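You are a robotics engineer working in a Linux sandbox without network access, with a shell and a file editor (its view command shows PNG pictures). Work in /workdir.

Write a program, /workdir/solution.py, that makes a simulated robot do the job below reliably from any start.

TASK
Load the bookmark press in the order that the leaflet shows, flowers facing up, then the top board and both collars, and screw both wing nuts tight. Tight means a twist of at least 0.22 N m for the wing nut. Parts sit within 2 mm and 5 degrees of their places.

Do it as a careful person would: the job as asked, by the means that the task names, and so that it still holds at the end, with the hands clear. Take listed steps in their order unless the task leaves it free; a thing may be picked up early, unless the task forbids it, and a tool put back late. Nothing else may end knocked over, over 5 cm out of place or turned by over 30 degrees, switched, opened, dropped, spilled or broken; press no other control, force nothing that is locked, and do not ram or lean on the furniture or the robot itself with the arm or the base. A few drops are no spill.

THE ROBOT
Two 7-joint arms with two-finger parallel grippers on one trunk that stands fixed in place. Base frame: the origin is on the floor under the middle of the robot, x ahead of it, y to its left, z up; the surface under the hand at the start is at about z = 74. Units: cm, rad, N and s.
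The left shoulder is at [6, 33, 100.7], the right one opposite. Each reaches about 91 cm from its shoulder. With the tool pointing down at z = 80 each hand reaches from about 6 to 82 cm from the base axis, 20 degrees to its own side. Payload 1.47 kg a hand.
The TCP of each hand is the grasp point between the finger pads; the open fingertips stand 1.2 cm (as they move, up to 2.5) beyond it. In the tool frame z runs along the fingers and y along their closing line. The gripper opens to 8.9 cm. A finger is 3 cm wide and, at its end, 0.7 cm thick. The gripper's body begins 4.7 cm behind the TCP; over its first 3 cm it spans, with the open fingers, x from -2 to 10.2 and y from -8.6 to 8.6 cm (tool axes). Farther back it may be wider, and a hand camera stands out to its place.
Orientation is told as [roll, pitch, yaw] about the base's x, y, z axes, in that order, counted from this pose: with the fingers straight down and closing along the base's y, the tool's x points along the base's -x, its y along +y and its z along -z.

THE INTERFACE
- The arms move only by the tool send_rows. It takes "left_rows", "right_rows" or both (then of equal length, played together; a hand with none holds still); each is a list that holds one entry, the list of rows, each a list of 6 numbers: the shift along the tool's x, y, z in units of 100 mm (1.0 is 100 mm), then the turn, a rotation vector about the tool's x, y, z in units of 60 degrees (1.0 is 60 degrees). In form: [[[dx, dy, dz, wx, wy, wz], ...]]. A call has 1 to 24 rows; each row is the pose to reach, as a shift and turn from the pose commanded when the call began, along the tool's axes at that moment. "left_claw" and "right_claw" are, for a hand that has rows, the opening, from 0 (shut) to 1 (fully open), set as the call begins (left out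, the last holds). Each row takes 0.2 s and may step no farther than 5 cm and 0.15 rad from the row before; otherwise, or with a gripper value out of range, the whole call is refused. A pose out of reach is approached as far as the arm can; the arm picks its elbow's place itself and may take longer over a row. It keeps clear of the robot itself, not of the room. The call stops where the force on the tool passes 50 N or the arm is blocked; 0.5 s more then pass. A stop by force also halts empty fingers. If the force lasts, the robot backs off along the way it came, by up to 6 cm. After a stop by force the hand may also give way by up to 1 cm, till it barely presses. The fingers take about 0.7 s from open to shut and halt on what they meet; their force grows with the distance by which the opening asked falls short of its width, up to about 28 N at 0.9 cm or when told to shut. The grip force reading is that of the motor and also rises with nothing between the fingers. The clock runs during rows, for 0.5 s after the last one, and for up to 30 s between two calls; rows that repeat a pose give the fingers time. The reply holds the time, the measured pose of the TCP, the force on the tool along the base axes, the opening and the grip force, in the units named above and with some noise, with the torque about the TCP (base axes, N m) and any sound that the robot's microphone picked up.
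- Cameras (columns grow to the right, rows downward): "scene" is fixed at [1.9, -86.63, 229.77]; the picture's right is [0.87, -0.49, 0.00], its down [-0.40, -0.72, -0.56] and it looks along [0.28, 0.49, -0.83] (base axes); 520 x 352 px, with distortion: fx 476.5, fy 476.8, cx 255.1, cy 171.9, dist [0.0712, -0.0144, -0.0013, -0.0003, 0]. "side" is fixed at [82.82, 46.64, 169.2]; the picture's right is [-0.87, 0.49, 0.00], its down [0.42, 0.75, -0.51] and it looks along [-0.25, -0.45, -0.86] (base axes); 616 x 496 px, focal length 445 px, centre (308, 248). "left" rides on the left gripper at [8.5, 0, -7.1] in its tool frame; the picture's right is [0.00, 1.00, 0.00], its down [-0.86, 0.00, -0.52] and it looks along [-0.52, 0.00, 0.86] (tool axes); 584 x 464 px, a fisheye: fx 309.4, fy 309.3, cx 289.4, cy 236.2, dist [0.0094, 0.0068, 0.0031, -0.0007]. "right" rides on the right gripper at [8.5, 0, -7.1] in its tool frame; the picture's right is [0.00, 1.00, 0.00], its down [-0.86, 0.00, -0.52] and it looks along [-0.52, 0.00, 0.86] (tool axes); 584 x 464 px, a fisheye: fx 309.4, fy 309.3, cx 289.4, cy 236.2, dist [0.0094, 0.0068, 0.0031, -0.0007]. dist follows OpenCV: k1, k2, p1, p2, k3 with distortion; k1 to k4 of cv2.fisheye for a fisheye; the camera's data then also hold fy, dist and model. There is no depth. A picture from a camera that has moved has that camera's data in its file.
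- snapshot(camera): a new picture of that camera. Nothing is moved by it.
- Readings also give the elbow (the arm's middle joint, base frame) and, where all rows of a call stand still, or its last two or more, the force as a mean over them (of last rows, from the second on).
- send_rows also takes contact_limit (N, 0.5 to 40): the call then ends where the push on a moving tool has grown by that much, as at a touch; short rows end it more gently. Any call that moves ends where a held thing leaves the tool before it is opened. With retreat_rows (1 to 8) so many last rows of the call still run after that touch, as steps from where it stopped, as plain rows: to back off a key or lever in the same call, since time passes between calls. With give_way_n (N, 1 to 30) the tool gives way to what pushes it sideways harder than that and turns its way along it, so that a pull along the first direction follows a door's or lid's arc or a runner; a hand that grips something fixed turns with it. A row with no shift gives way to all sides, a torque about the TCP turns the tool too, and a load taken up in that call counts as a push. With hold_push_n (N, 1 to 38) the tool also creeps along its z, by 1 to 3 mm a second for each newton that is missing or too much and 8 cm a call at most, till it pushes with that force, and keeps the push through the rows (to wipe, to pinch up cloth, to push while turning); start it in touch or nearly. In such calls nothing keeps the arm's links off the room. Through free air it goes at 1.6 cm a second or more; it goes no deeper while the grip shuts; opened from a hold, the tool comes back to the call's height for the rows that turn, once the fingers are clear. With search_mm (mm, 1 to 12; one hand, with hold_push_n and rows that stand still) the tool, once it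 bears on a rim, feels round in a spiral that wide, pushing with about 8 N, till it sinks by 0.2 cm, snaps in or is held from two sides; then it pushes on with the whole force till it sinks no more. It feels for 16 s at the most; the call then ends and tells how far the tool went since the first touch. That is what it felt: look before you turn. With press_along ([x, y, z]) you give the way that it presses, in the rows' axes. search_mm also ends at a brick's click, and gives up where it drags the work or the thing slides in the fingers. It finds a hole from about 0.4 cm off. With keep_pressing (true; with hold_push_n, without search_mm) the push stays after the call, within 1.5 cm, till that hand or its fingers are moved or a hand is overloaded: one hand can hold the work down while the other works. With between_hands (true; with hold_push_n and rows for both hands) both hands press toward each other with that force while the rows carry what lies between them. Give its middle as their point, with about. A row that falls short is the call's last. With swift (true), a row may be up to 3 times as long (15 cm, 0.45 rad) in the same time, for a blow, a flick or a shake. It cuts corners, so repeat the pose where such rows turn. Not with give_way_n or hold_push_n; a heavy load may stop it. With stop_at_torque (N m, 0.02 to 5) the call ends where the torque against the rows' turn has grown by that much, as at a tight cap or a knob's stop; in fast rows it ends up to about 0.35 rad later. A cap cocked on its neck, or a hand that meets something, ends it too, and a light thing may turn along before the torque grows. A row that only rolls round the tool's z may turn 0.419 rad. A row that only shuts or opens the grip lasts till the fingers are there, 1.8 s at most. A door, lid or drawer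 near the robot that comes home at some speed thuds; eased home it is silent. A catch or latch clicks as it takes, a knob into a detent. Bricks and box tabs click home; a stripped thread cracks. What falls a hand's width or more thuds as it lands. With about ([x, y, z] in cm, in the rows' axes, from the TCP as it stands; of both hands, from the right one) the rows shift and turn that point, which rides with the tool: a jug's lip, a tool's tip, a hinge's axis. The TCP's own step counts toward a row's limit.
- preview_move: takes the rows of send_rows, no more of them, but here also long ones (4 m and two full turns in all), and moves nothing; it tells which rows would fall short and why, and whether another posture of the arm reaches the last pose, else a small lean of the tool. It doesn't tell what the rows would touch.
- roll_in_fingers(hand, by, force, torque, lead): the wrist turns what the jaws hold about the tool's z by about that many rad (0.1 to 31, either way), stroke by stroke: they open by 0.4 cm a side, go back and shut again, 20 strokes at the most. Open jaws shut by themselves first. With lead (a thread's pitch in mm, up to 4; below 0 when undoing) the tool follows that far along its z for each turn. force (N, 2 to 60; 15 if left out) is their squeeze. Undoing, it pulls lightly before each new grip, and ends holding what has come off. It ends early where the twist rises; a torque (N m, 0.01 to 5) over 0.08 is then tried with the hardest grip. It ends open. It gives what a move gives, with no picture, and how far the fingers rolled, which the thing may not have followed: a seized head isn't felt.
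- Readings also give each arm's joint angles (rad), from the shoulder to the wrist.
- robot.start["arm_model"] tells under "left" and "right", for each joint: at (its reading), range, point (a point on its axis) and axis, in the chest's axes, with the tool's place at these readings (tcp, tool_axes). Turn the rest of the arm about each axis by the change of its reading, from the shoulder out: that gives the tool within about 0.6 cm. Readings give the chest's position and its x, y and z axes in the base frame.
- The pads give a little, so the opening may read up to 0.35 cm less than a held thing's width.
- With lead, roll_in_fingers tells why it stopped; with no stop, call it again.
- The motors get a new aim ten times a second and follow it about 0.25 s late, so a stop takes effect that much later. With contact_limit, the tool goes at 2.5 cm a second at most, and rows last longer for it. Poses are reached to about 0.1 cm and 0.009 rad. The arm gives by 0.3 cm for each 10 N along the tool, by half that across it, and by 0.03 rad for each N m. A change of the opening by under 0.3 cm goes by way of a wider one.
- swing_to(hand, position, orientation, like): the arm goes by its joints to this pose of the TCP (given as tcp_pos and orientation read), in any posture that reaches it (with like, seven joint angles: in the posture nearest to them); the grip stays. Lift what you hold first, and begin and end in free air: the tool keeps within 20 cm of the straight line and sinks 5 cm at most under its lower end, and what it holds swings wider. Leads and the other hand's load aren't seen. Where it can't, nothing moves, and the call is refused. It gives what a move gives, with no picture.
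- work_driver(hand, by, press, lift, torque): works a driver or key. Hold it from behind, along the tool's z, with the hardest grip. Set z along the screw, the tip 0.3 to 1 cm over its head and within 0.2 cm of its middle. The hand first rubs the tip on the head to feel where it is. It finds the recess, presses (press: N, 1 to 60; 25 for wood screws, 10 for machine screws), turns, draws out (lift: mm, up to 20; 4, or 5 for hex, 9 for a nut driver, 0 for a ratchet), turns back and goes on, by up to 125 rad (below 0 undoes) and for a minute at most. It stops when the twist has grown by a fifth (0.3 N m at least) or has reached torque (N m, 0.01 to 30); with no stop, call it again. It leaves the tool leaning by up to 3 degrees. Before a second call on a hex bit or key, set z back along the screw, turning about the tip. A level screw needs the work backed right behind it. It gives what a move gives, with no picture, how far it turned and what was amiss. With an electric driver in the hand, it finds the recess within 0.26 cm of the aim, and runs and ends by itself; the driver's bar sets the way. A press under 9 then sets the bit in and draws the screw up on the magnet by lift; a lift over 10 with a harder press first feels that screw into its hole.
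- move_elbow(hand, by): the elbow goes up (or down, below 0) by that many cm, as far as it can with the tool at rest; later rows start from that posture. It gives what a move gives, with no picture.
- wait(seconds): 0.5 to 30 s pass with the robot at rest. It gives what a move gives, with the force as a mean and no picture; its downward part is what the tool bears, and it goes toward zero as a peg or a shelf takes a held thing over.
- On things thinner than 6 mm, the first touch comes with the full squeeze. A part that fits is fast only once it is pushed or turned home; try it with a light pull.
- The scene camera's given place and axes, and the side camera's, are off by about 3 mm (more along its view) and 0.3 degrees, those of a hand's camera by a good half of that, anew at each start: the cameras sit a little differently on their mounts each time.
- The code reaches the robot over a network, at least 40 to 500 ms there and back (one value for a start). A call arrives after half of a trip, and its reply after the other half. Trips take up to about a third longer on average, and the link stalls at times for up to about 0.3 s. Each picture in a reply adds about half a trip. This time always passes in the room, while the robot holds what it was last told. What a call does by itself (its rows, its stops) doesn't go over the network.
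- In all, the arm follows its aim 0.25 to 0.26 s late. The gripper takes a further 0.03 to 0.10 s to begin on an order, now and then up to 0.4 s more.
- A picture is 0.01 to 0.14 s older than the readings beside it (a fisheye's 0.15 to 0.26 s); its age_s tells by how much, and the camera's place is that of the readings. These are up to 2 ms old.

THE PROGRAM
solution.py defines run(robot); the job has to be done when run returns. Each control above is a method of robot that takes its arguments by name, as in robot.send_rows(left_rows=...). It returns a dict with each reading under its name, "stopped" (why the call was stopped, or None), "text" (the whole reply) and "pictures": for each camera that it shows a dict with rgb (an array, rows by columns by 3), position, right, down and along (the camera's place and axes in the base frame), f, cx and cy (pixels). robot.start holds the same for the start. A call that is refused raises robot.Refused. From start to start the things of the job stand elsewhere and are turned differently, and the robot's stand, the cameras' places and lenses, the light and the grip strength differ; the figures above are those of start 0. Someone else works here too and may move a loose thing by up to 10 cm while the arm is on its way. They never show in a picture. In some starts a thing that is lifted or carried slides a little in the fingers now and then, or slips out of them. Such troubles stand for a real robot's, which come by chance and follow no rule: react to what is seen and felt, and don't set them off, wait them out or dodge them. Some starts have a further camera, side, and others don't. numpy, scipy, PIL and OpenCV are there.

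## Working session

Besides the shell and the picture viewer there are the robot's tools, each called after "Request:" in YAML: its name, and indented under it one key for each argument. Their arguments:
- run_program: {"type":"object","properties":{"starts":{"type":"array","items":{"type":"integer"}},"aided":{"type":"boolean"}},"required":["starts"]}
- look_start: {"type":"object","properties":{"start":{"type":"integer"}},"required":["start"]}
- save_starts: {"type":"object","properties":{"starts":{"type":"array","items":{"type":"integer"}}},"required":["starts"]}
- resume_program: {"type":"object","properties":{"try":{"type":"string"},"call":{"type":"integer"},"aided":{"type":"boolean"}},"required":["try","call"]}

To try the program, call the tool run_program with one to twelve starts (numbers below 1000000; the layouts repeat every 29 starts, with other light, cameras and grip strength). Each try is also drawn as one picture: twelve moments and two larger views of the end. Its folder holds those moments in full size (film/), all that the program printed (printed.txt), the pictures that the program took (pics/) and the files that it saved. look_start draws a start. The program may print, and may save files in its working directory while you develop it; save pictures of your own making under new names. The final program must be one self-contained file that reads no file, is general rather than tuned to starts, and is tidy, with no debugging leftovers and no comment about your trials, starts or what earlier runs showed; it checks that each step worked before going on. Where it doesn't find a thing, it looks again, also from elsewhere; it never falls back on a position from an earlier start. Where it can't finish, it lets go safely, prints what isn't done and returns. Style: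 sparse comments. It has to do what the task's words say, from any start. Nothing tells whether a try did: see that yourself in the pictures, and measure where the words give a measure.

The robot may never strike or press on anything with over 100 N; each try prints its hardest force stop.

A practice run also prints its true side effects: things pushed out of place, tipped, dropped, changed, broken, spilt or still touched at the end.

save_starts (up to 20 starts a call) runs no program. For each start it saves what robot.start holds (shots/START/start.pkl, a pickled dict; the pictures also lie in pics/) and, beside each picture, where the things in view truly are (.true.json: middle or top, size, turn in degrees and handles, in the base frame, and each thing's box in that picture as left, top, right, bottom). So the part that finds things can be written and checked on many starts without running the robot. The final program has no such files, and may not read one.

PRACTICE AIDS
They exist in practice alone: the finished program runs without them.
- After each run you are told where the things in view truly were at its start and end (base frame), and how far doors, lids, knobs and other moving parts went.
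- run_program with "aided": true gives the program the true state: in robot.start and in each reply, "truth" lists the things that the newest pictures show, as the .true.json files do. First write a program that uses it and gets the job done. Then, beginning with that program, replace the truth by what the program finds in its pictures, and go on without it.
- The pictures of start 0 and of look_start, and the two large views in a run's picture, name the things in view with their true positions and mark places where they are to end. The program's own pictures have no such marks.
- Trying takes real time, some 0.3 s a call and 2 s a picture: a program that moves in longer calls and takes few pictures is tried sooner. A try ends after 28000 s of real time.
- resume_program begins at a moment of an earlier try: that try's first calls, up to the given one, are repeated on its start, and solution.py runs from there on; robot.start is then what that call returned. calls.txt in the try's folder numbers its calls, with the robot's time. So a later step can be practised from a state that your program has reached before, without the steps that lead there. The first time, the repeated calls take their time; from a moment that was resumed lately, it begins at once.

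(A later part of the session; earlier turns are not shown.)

```bash
cd /workdir; cat dev/x_mix2.py; for s in 430 432; do echo == $s; grep -a "TRUTH\|INJECT\|LOST\|searched\|shove\|drag\|fetch\|restage\|match\|GOT\|gave" runs/025_start$s/log.txt | awk '/nut/{f=1} f' | cut -c1-210 | tail -42; done
```

```text
_T = dict(last={}, watch=())
def _start_no():
    import re
    m = re.search(r'start(\d+)', os.getcwd())
    return int(m.group(1)) if m else 1
_rng = np.random.default_rng(_start_no())
def _look(self):
    r = self.robot.snapshot(camera=self.side); debug_look(self)
    tr = r.get('truth') or []
    tr = tr.get('things', tr) if isinstance(tr, dict) else tr
    _T.setdefault('all', []).append((_D['calls'], tr)); pickle.dump(_T['all'], open('truth.pkl', 'wb'))
    for name in _T['watch']:
        s = [(t['name'][-3:], [round(c, 2) for c in t['centre']], round(t.get('yaw', 0))) for t in tr if t['name'].startswith(name)]
        if s and s != _T['last'].get(name): debug('TRUTH', s); _T['last'][name] = s
    return View(r["pictures"][self.side], self.fix, self.pose, self.opening)
Arm.look = _look
def get(job, kind, n=8):
    for _ in range(n):
        try:
            if job.active.held: job.restage(job.active)
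            return job.fetch(kind)
        except Unreached: debug('UNREACHED')
        except Lost as lost:
            debug('LOST', kind, lost.args[0]); job.search(kind, lost.args[0])
    raise Trouble('gave up')
def drop_plate(job, arm, kind):
    job.locate_press(arm)
    if not arm.held: return
    for _ in range(30):
        seat = job.seat_for(arm, kind, arm.held.pose)
        if not seat: return
        where = seat.raised_to(TIP_Z + 0.6) * level(_rng.uniform(-4, 4), _rng.choice([-1, 1]) * _rng.uniform(3.05, 3.9), 0, _rng.uniform(-.04, .04))
        tool = where * arm.held.pose.inv()
        if arm.reaches(tool.p, tool.R): break
    job.arrive(arm, tool)
    debug('INJECT', kind, where.p, 'local', job.base.pose.local(where.p), 'BASE', job.base.pose.p, job.base.pose.yaw)
    arm.let_go(8.8); job.search(kind, where.p)
def drop_nut(job, arm):
    cloud = job.cloud()
    for _ in range(600):
        s = job.base.pose.p + _rng.uniform(5, 20) * heading(_rng.uniform(0, 6.28))
        tool = pointing_down(s + _rng.uniform(7.5, 9) * UP, arm.bearing(s) + _rng.uniform(-1.7, 1.7), 0, _rng.choice([-1, 1]) * _rng.uniform(1.0, 1.25))
        if 38 < s[0] < 76 and norm((cloud - s)[:, :2]).min() > 4 and arm.reaches(tool.p, tool.R, 3) and arm.can_be_at(tool, 4, hand_boxes(8.8), cloud, 1.5) and norm((tool.at([0, 0, -25]) - arm.shoulder)[:2]) > 30 and 28 < tool.at([0, 0, -25])[0] < 70: break
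    else: return
    up = pointing_down(s + 18 * UP, arm.bearing(s)); job.arrive(arm, up)
    if not arm.go(tool.raised_to(up.p[2]), tool):
        debug('INJECT', 'nut', s, 'BASE', job.base.pose.p, job.base.pose.yaw)
        arm.let_go(8.0); arm.rest(1.0); arm.go(tool.raised_to(up.p[2]), up); job.search('nut', s)
    else: arm.go(tool.raised_to(up.p[2]), up)
def run(robot):
    job = debug_start(Job(robot)); job.survey(); out = []
    try:
        for stage in range(8):
            kind = job.steps[0]; _T['watch'] = [dict(card='corr', board='top').get(kind, kind)] if stage > 4 else []
            if stage > 4:
                job.draw_press_near()
                try: drop_plate(job, get(job, kind), kind)
                except Lost as lost: job.search(kind, lost.args[0])
                arm = get(job, kind); debug('GOT', kind); out.append(kind)
                try: done = job.stack(arm)
                except Lost as lost: done = False; job.search(kind, lost.args[0])
                if not done: job.install(kind)
            else: job.install(kind)
            job.steps.pop(0)
    except (Trouble, Unreached, robot.Refused) as t:
        out.append(f'FAILED {kind}: {t}'); debug('FAILED', kind, t)
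    try:
        _T['watch'] = ['wing']; job.on_stud = {e: ['collar'] for e in (-1, 1)}
        arm = get(job, 'nut'); spare = [t.pose.p for t in job.parts('nut')[:1]]; _parts = Job.parts; job.steps = ['nut']
        Job.parts = lambda self, kind: [t for t in _parts(self, kind) if all(norm((t.pose.p - p)[:2]) > 1.5 for p in spare)]
        for i in range(3):
            try: drop_nut(job, arm)
            except Lost as lost: job.search('nut', lost.args[0])
            arm = get(job, 'nut', 6); debug('GOT', 'nut'); out.append('nut')
    except (Trouble, Unreached, robot.Refused) as t:
        out.append(f'FAILED nut: {t}'); debug('FAILED', 'nut', t)
    print(out); job.withdraw()
== 430
[515] match [54.05 -2.4  74.  ] toppled nut [54.05 -2.2  74.  ] -2.094 0.646 (2.03, 0, 1)
[520] LOST nut [51.929 -4.521 74.   ]
[522] TRUTH [('nut', [54.2, -1.9, 74.6], 152), ('nut', [49.1, -16.4, 75.0], -115)]
[526] match [ 49.25 -16.25  74.  ] nut [ 49.05 -16.45  74.  ] -1.990 0.872 (0, 0, 3)
[526] match [53.25 -1.5  74.  ] toppled nut [54.05 -2.2  74.  ] -2.094 0.749 (2.03, 0, 2)
[526] searched nut [('toppled nut', array([54.05, -2.2 , 74.  ]), 0.0, 0.75)]
[526] drag toppled nut [54.05 -2.2  74.  ] 0.000 0.000 3.000 3.927 0.000 0.950 0.500 right [51.929 -4.321 74.   ] -2.094
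[526] drag toppled nut [54.05 -2.2  74.  ] 0.000 0.000 3.000 4.320 0.000 0.950 0.500 right [52.902 -4.972 74.   ] -2.094
[529] match [54.05 -2.2  74.  ] toppled nut [54.05 -2.5  74.  ] -2.094 0.699 (1.57, -0.3, 1)
[534] LOST nut [52.902 -4.972 74.   ]
[537] TRUTH [('nut', [54.5, -1.7, 74.7], 150), ('nut', [49.1, -16.4, 75.0], -115)]
[542] match [ 49.25 -16.25  74.  ] nut [ 49.05 -16.45  74.  ] -1.990 0.886 (0, 0, 3)
[542] match [55.5  -2.25 74.  ] toppled nut [54.4  -2.05 74.  ] -2.094 0.815 (1.57, -0.3, 3)
[542] searched nut [('toppled nut', array([54.4 , -2.05, 74.  ]), 0.0, 0.82)]
[542] drag toppled nut [54.4  -2.05 74.  ] 0.000 0.000 3.000 3.927 0.000 0.950 0.500 right [52.279 -4.171 74.   ] -2.094
[542] drag toppled nut [54.4  -2.05 74.  ] 0.000 0.000 3.000 4.320 0.000 0.950 0.500 right [53.252 -4.822 74.   ] -2.094
[542] drag toppled nut [54.4  -2.05 74.  ] 0.000 0.000 3.000 4.712 0.000 0.950 0.500 right [54.4  -5.05 74.  ] -2.094
[545] match [54.4  -2.05 74.  ] toppled nut [54.4  -2.05 74.  ] -2.094 0.683 (1.57, -0.3, 1)
[550] LOST nut [54.4  -5.05 74.  ]
[553] TRUTH [('nut', [54.6, -1.7, 74.7], 154), ('nut', [49.1, -16.4, 75.0], -115)]
[558] match [ 49.  -16.5  74. ] nut [ 49.  -16.5  74. ] -1.990 0.859 (0, 0, 3)
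[558] match [53.75 -1.25 74.  ] toppled nut [54.45 -2.05 74.  ] -2.094 0.804 (1.57, -0.3, 2)
[558] searched nut [('toppled nut', array([54.45, -2.05, 74.  ]), 0.0, 0.8)]
[558] drag toppled nut [54.45 -2.05 74.  ] 0.000 0.000 3.000 3.927 0.000 0.950 0.500 right [52.329 -4.171 74.   ] -2.094
[558] drag toppled nut [54.45 -2.05 74.  ] 0.000 0.000 3.000 4.320 0.000 0.950 0.500 right [53.302 -4.822 74.   ] -2.094
[558] drag toppled nut [54.45 -2.05 74.  ] 0.000 0.000 3.000 4.712 0.000 0.950 0.500 right [54.45 -5.05 74.  ] -2.094
[558] drag toppled nut [54.45 -2.05 74.  ] 0.000 0.000 3.000 5.105 0.000 0.950 0.500 right [55.598 -4.822 74.   ] -2.094
[561] match [54.45 -2.05 74.  ] toppled nut [54.55 -2.05 74.  ] -2.094 0.673 (1.57, -0.3, 1)
[566] LOST nut [55.598 -4.822 74.   ]
[569] TRUTH [('nut', [54.8, -1.8, 74.7], 160), ('nut', [49.1, -16.4, 75.0], -115)]
[574] match [ 49.   -16.25  74.  ] nut [ 49.   -16.45  74.  ] -1.990 0.867 (0, 0, 3)
[574] match [56. -2. 74.] toppled nut [54.7 -2.1 74. ] -1.885 0.817 (1.57, -0.3, 3)
[574] searched nut [('toppled nut', array([54.7, -2.1, 74. ]), 0.0, 0.82)]
[574] drag toppled nut [54.7 -2.1 74. ] 0.000 0.000 3.000 3.534 0.000 0.950 0.500 right [51.928 -3.248 74.   ] -1.885
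[574] drag toppled nut [54.7 -2.1 74. ] 0.000 0.000 3.000 3.927 0.000 0.950 0.500 right [52.579 -4.221 74.   ] -1.885
[577] match [54.7 -2.1 74. ] toppled nut [54.7 -2.1 74. ] -1.885 0.667 (1.57, 0.3, 1)
[582] LOST nut [52.579 -4.221 74.   ]
[585] TRUTH [('nut', [54.8, -1.7, 74.7], 160), ('nut', [49.1, -16.4, 75.0], -115)]
[590] match [ 49.25 -16.25  74.  ] nut [ 49.05 -16.45  74.  ] -1.990 0.887 (0, 0, 3)
[590] match [56.   -2.25 74.  ] toppled nut [54.7  -2.15 74.  ] -1.885 0.792 (1.57, 0, 3)
[590] searched nut [('toppled nut', array([54.7 , -2.15, 74.  ]), 0.0, 0.79)]
[590] FAILED nut gave up
== 432
[590] match [61.   33.75 74.  ] nut [59.7  33.75 74.  ] 3.037 0.355 (0, 0, 3)
[590] match [65.   12.25 74.  ] nut [64.9  12.65 74.  ] -3.037 0.754 (0, 0, 1)
[598] match [55.25 12.5  74.  ] toppled nut [54.15 13.7  74.  ] -2.304 0.320 (1.57, 0.3, 2)
[598] match [64.25 12.5  74.  ] toppled nut [64.05 13.1  74.  ] 2.723 0.523 (1.57, 0.3, 2)
[604] match [49.   35.75 74.  ] toppled nut [49.6  35.65 74.  ] -1.257 0.525 (1.57, -0.3, 2)
[604] match [65.   12.75 74.  ] nut [64.9  12.85 74.  ] -3.037 0.806 (0, 0, 2)
[610] match [41.    0.75 74.  ] toppled nut [40.    1.45 74.  ] -2.513 0.548 (1.57, -0.3, 2)
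[610] match [55.25 15.25 74.  ] toppled nut [55.65 14.45 74.  ] -1.257 0.786 (1.57, 0.3, 2)
[610] searched nut [('toppled nut', array([55.65, 14.45, 74.  ]), 0.0, 0.79), ('nut', array([49.65, 41.5 , 74.  ]), 0.0, 0.73), ('nut', array([40.8 ,  0.95, 74.  ]), 0.0, 0.67)]
[610] LOST nut [55.65 14.45 74.  ]
[617] match [49. 37. 74.] nut [49.  36.4 74. ] -1.990 0.526 (0, 0, 2)
[617] match [49.5  41.25 74.  ] nut [49.6  41.25 74.  ] -1.990 0.570 (0, 0, 3)
[617] match [52.75 22.5  74.  ] toppled nut [52.25 21.2  74.  ] 2.094 0.461 (1.57, 0.3, 1)
[617] match [59.   34.25 74.  ] toppled nut [60.6  34.95 74.  ] 2.094 0.420 (2.03, 0, 2)
[617] match [61.75 33.75 74.  ] toppled nut [60.65 34.95 74.  ] 2.094 0.430 (2.03, 0, 2)
[617] match [65.  12.5 74. ] nut [65.  12.6 74. ] -2.827 0.632 (0, 0, 3)
[623] match [61.   33.75 74.  ] nut [59.7  33.75 74.  ] 3.037 0.348 (0, 0, 3)
[623] match [65.  12.5 74. ] nut [65.  12.7 74. ] -2.827 0.740 (0, 0, 1)
[630] match [55.25 12.75 74.  ] toppled nut [54.05 13.75 74.  ] -2.304 0.343 (1.57, 0.3, 2)
[630] match [64.  12.5 74. ] nut [64.9 12.8 74. ] -3.037 0.536 (0, 0, 2)
[636] match [49. 36. 74.] toppled nut [49.5 35.7 74. ] -1.257 0.541 (1.57, -0.3, 2)
[636] match [65.   12.75 74.  ] nut [64.9  12.85 74.  ] -3.037 0.802 (0, 0, 2)
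[642] match [41.    0.75 74.  ] toppled nut [40.1   1.35 74.  ] -2.513 0.547 (1.57, 0, 2)
[642] match [55.25 15.25 74.  ] toppled nut [55.75 14.55 74.  ] -1.257 0.790 (1.57, 0.3, 2)
[642] searched nut [('toppled nut', array([55.75, 14.55, 74.  ]), 0.0, 0.79), ('nut', array([49.65, 41.5 , 74.  ]), 0.0, 0.73), ('nut', array([40.8 ,  0.95, 74.  ]), 0.0, 0.67)]
[642] LOST nut [55.75 14.55 74.  ]
[649] match [49.   36.75 74.  ] nut [49.   36.45 74.  ] -1.990 0.529 (0, 0, 2)
[649] match [49.75 41.5  74.  ] nut [49.65 41.4  74.  ] -1.990 0.725 (0, 0, 2)
[649] match [52.5 22.5 74. ] toppled nut [52.3 21.1 74. ] 2.094 0.465 (1.57, 0.3, 1)
[649] match [59.75 34.   74.  ] toppled nut [60.65 34.9  74.  ] 2.094 0.424 (2.03, 0, 2)
[649] match [65.  12.5 74. ] nut [65.  12.6 74. ] -2.827 0.633 (0, 0, 3)
[649] match [65.75 33.25 74.  ] toppled nut [64.85 34.35 74.  ] 2.094 0.410 (2.03, 0, 2)
[655] match [60.25 33.75 74.  ] toppled nut [60.75 34.65 74.  ] 2.304 0.350 (1.57, 0.3, 3)
[655] match [65.  12.5 74. ] nut [64.9 12.7 74. ] -3.037 0.767 (0, 0, 1)
[663] match [55.25 12.75 74.  ] toppled nut [54.15 13.65 74.  ] -2.094 0.321 (1.57, 0.3, 2)
[663] match [64.  12.5 74. ] nut [64.8 12.8 74. ] -3.037 0.528 (0, 0, 2)
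[669] match [48.75 35.75 74.  ] toppled nut [49.55 35.55 74.  ] -1.257 0.534 (1.57, -0.3, 2)
[669] match [65.   12.75 74.  ] nut [64.9  12.85 74.  ] -3.037 0.821 (0, 0, 2)
[675] match [41.    0.75 74.  ] toppled nut [40.2   1.45 74.  ] -2.723 0.557 (2.03, 0, 2)
[675] match [54.75 14.5  74.  ] toppled nut [55.75 14.5  74.  ] -1.257 0.787 (1.57, 0.3, 2)
[675] searched nut [('toppled nut', array([55.75, 14.5 , 74.  ]), 0.0, 0.79), ('nut', array([49.65, 41.4 , 74.  ]), 0.0, 0.72), ('nut', array([40.8 ,  0.95, 74.  ]), 0.0, 0.67)]
[675] FAILED nut gave up
```

```bash
cd /workdir; for s in 430 432 433 435 439; do echo == $s; grep -a "TRUTH\|INJECT\|LOST\|shove\|drag\|fetch\|restage\|GOT\|gave" runs/025_start$s/log.txt | awk '/INJECT nut/{buf=""} {buf=buf"\n"$0} END{print buf}' | cut -c1-150 | head -16; done; cat dev/mont.py; cat dev/looks.py
```

```text
== 430

[488] INJECT nut [52.81  -4.984 74.   ] BASE [51.015  2.54  74.   ] -0.006
[493] TRUTH [('nut', [54.3, -1.9, 74.6], 161), ('nut', [49.1, -16.4, 75.0], -115)]
[497] drag toppled nut [54.15 -2.2  74.  ] 0.000 0.000 3.000 3.534 0.000 0.950 0.500 right [51.378 -3.348 74.   ] -1.885
[505] LOST nut [51.378 -3.348 74.   ]
[508] TRUTH [('nut', [54.1, -1.9, 74.6], 152), ('nut', [49.1, -16.4, 75.0], -115)]
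[513] drag toppled nut [54.05 -2.4  74.  ] 0.000 0.000 3.000 3.927 0.000 0.650 0.000 right [51.929 -4.521 74.   ] -2.094
[520] LOST nut [51.929 -4.521 74.   ]
[522] TRUTH [('nut', [54.2, -1.9, 74.6], 152), ('nut', [49.1, -16.4, 75.0], -115)]
[526] drag toppled nut [54.05 -2.2  74.  ] 0.000 0.000 3.000 3.927 0.000 0.950 0.500 right [51.929 -4.321 74.   ] -2.094
[526] drag toppled nut [54.05 -2.2  74.  ] 0.000 0.000 3.000 4.320 0.000 0.950 0.500 right [52.902 -4.972 74.   ] -2.094
[534] LOST nut [52.902 -4.972 74.   ]
[537] TRUTH [('nut', [54.5, -1.7, 74.7], 150), ('nut', [49.1, -16.4, 75.0], -115)]
[542] drag toppled nut [54.4  -2.05 74.  ] 0.000 0.000 3.000 3.927 0.000 0.950 0.500 right [52.279 -4.171 74.   ] -2.094
[542] drag toppled nut [54.4  -2.05 74.  ] 0.000 0.000 3.000 4.320 0.000 0.950 0.500 right [53.252 -4.822 74.   ] -2.094
[542] drag toppled nut [54.4  -2.05 74.  ] 0.000 0.000 3.000 4.712 0.000 0.950 0.500 right [54.4  -5.05 74.  ] -2.094
== 432

[444] INJECT nut [52.069 10.206 74.   ] BASE [54.317 18.619 74.   ] -0.015
[449] TRUTH [('nut', [55.6, 14.6, 75.0], 28), ('nut', [65.0, 12.6, 75.0], -168)]
[480] LOST nut [55.65 14.4  74.  ]
[512] LOST nut [55.7 14.5 74. ]
[545] LOST nut [55.7 14.5 74. ]
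[577] LOST nut [55.75 14.45 74.  ]
[610] LOST nut [55.65 14.45 74.  ]
[642] LOST nut [55.75 14.55 74.  ]
[675] FAILED nut gave up
== 433

[332] INJECT nut [50.073 -4.316 74.   ] BASE [60.531  1.286 74.   ] 1.452
[339] TRUTH [('nut', [53.8, -4.9, 74.6], 88), ('nut', [73.0, -10.3, 75.0], 173)]
[349] fetch nut [54.05 -4.75 74.  ] right False cost 0.200 skew 0.000 [0.006 0.    2.589]
[351] LOST nut [54.05 -4.75 74.  ]
[363] fetch nut [54.1 -4.7 74. ] right False cost 0.200 skew 0.000 [0.006 0.    2.589]
[365] LOST nut [54.1 -4.7 74. ]
[377] fetch nut [54.15 -4.85 74.  ] right False cost 0.200 skew 0.000 [0.006 0.    2.589]
[379] LOST nut [54.15 -4.85 74.  ]
[391] fetch nut [54.2  -4.85 74.  ] right False cost 0.200 skew 0.000 [0.006 0.    2.589]
[393] LOST nut [54.2  -4.85 74.  ]
[405] fetch nut [54.1 -4.7 74. ] right False cost 0.200 skew 0.000 [0.006 0.    2.589]
[407] LOST nut [54.1 -4.7 74. ]
[419] fetch nut [54.1 -4.7 74. ] right False cost 0.200 skew 0.000 [0.006 0.    2.589]
[421] LOST nut [54.1 -4.7 74. ]
[433] FAILED nut gave up
== 435

[370] INJECT nut [39.447  7.338 74.   ] BASE [45.89   0.679 74.   ] 0.322
[376] TRUTH [('nut', [77.2, 3.5, 75.0], 58), ('nut', [37.5, 2.8, 74.6], -20)]
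[380] drag nut [47.1  30.05 74.  ] 0.000 0.000 3.000 0.000 0.000 0 0.000 left [50.1  30.05 74.  ] 1.571
[382] LOST nut [47.1  30.05 74.  ]
[388] drag toppled nut [37.15  3.65 74.  ] 0.000 0.000 3.000 0.785 0.000 0 0.000 left [39.271  5.771 74.   ] 2.304
[390] LOST nut [37.15  3.65 74.  ]
[396] drag nut [47.   29.95 74.  ] 0.000 0.000 3.000 0.000 0.000 0 0.000 left [50.   29.95 74.  ] 1.571
[398] LOST nut [47.   29.95 74.  ]
[404] drag toppled nut [37.2   3.65 74.  ] 0.000 0.000 3.000 0.785 0.000 0 0.000 left [39.321  5.771 74.   ] 2.304
[406] LOST nut [37.2   3.65 74.  ]
[412] drag nut [47.   29.95 74.  ] 0.000 0.000 3.000 0.000 0.000 0 0.000 left [50.   29.95 74.  ] 1.571
[414] LOST nut [47.   29.95 74.  ]
[420] drag toppled nut [37.15  3.55 74.  ] 0.000 0.000 3.000 0.785 0.000 0 0.000 left [39.271  5.671 74.   ] 2.304
[423] LOST nut [37.15  3.55 74.  ]
[429] FAILED nut gave up
== 439

[472] INJECT nut [51.405  0.568 74.   ] BASE [45.637 11.165 74.   ] -0.031
[478] TRUTH [('nut', [75.6, 8.6, 75.0], -165), ('nut', [48.3, 6.8, 74.6], -32)]
[483] drag toppled nut [47.95  6.55 74.  ] 0.000 0.000 3.000 3.927 0.000 0.950 0.500 right [45.829  4.429 74.   ] -2.094
[492] LOST nut [45.829  4.429 74.   ]
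[501] drag nut [39.6 37.  74. ] 0.000 0.000 3.000 0.000 0.000 0 0.000 left [42.6 37.  74. ] -1.780
[503] LOST nut [39.6 37.  74. ]
[509] drag toppled nut [71.1 39.2 74. ] 0.000 0.000 5.000 0.000 0.000 0 0.000 left [76.1 39.2 74. ] 0.000
[512] LOST nut [71.1 39.2 74. ]
[525] drag nut [48.5   6.65 74.  ] 0.000 0.000 3.000 3.927 0.000 0.950 1.570 right [46.379  4.529 74.   ] 2.409
[529] LOST nut [48.5   6.65 74.  ]
[538] drag nut [39.65 37.   74.  ] 0.000 0.000 3.000 0.000 0.000 0 0.000 left [42.65 37.   74.  ] -1.780
[540] LOST nut [39.65 37.   74.  ]
[546] drag toppled nut [71.1  39.35 74.  ] 0.000 0.000 5.000 0.000 0.000 0 0.000 left [76.1  39.35 74.  ] 0.000
[549] LOST nut [71.1  39.35 74.  ]
[591] FAILED nut gave up
"""mont.py run out callA callB ... [crop=x0,y0,x1,y1] [k=2] [cols=3]: montage of the pictures taken at these calls"""
import sys,glob,pickle,cv2,numpy as np
run=glob.glob(f'/workdir/runs/{sys.argv[1]}*')[0]; o=dict(a.split('=') for a in sys.argv[3:] if '=' in a); calls=[int(a) for a in sys.argv[3:] if '=' not in a]
L=pickle.load(open(run+'/looks.pkl','rb')); P=sorted(glob.glob(run+'/pics/*.png')); P=P[len(P)-len(L):]
ims=[]
for c in calls:
    i=int(np.argmin([abs(l[0]-c) for l in L])); im=cv2.imread(P[i])
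    if 'crop' in o: x0,y0,x1,y1=map(int,o['crop'].split(',')); im=im[y0:y1,x0:x1]
    k=float(o.get('k',1)); im=cv2.resize(im,None,fx=k,fy=k,interpolation=cv2.INTER_CUBIC); cv2.putText(im,str(L[i][0]),(4,16),0,.55,(0,0,255),2); ims.append(im)
n=int(o.get('cols',3))
while len(ims)%n: ims.append(0*ims[0])
cv2.imwrite(f'/workdir/view/{sys.argv[2]}.png',np.vstack([np.hstack(ims[i:i+n]) for i in range(0,len(ims),n)]))
import sys; sys.path.insert(0,'/workdir/dev')
from data import *
import json,os
def looks(run):
    run=glob.glob(f'/workdir/runs/{run}*')[0]
    L=pickle.load(open(run+'/looks.pkl','rb')); P=sorted(glob.glob(run+'/pics/*.png')); P=P[len(P)-len(L):]
    final={l[1]:l[5] for l in L}
    def get(c,fix=None):
        i=int(np.argmin([abs(l[0]-c) for l in L])); l=L[i]; j=json.load(open(P[i][:-4]+'.json'))
        j['rgb']=cv2.imread(P[i])[...,::-1]
        v=View(j,final[l[1]].copy() if fix is None else fix,Pose(l[2],l[3]),l[4]); v.call=l[0]; v.opening=l[4]; return v
    get.calls=[l[0] for l in L]; get.dir=run
    return get
def crop(v,ths,centre,half=45,k=5,load=0):
    im=draw(v,ths,k,load); c=((v.pixel(centre)+.5)*k).astype(int); h=half*k
    im=cv2.copyMakeBorder(im,h,h,h,h,cv2.BORDER_CONSTANT); c=np.clip(c,0,[im.shape[1]-2*h,im.shape[0]-2*h]); im=im[c[1]:c[1]+2*h,c[0]:c[0]+2*h].copy()
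    cv2.putText(im,str(getattr(v,'call','')),(4,16),0,.55,(0,0,255),2); return im
def sheet(ims,n=4,name='a'):
    ims=list(ims)
    while len(ims)%n: ims.append(0*ims[0])
    cv2.imwrite(f'/workdir/view/{name}.png',np.vstack([np.hstack(ims[i:i+n]) for i in range(0,len(ims),n)]))
```

```bash
cd /workdir; python dev/mont.py 025_start433 a 339 343 351 365 cols=2; grep -a "match" runs/025_start433/log.txt | head -8; python dev/mont.py 025_start432 b 449 452 456 cols=2; grep -a "^\[45[0-9]\]" runs/025_start432/log.txt | cut -c1-160 | head -20
```

```text
[343] match [ 44.75 -60.    74.  ] toppled nut [ 45.05 -60.8   74.  ] 1.466 0.385 (1.57, 0, 2)
[343] match [ 49.5 -60.   74. ] toppled nut [ 48.9 -60.8  74. ] 1.676 0.405 (1.57, 0, 1)
[349] match [54.25 -3.75 74.  ] toppled nut [54.05 -4.75 74.  ] 0.000 0.755 (2.03, 0, 1)
[349] match [ 73.   -10.25  74.  ] nut [ 73.1  -10.25  74.  ] 3.037 0.734 (0, 0, 2)
[351] match [54.05 -4.75 74.  ] toppled nut [55.65 -3.95 74.  ] 2.932 0.391 (2.03, 0, 1)
[357] match [ 46.25 -60.    74.  ] toppled nut [ 46.75 -60.8   74.  ] 1.466 0.380 (1.57, 0, 2)
[357] match [ 54.25 -60.    74.  ] toppled nut [ 52.95 -60.7   74.  ] 1.466 0.391 (1.57, 0, 1)
[357] match [ 72.75 -10.5   74.  ] nut [ 73.25 -10.7   74.  ] 3.037 0.643 (0, 0, 2)
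[450]  mv l 10 [52.1 10.2 99.9] err [ 0.03 -0.01 -0.1 ] op 8.87 F [ 0.4 -0.6 -0.4] Tz -0.02 sag 0.32 J7 1.42 {left_claw:1.000} 
[452]  mv l 19 [52.06 10.17 99.95] err [-0.01 -0.04 -0.05] op 8.87 F [-0.1  0.3  0.3] Tz 0.01 sag 0.84 J7 -0.69 {left_claw:1.000} 
[453] match [49. 37. 74.] nut [48.9 36.5 74. ] -1.990 0.437 (0, 0, 3)
[453] match [49.5 41.  74. ] nut [49.6 41.4 74. ] -1.990 0.761 (0, 0, 2)
[453] match [54. 35. 74.] toppled nut [55.4 35.8 74. ] 2.094 0.377 (2.03, 0, 2)
[453] match [61. 34. 74.] toppled nut [60.5 35.1 74. ] 2.094 0.421 (2.03, 0, 2)
[453] match [64.75 12.5  74.  ] nut [64.95 12.6  74.  ] -2.827 0.677 (0, 0, 3)
[453] match [65.5  33.25 74.  ] toppled nut [64.7  34.45 74.  ] 2.094 0.429 (2.03, 0, 2)
[454] elbow 0.100 [-0.015  0.001 -0.026] time_s: 915.6left_tcp_pos: [52.05, 10.19, 99.95]left_orientation: [0.0, 0.002, 1.48]left_ft_force: [0.1, -0.5, 0.0]left
[455]  mv l 19 [ 47.06  36.03 104.05] err [0.06 0.03 0.05] op 8.87 F [ 0.2  0.5 -0.7] Tz 0.00 sag 0.09 J7 -0.16 {left_claw:1.000} 
[457]  mv l 11 [ 65.98  36.01 104.11] err [-0.02  0.01  0.11] op 8.87 F [0.8 0.4 0.4] Tz 0.02 sag 0.04 J7 -0.04 {left_claw:1.000} 
[459]  mv l 13 [ 64.05   9.03 104.  ] err [0.05 0.03 0.  ] op 8.87 F [ 0.3 -0.9 -0.9] Tz 0.02 sag 0.12 J7 0.67 {left_claw:1.000} 
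```

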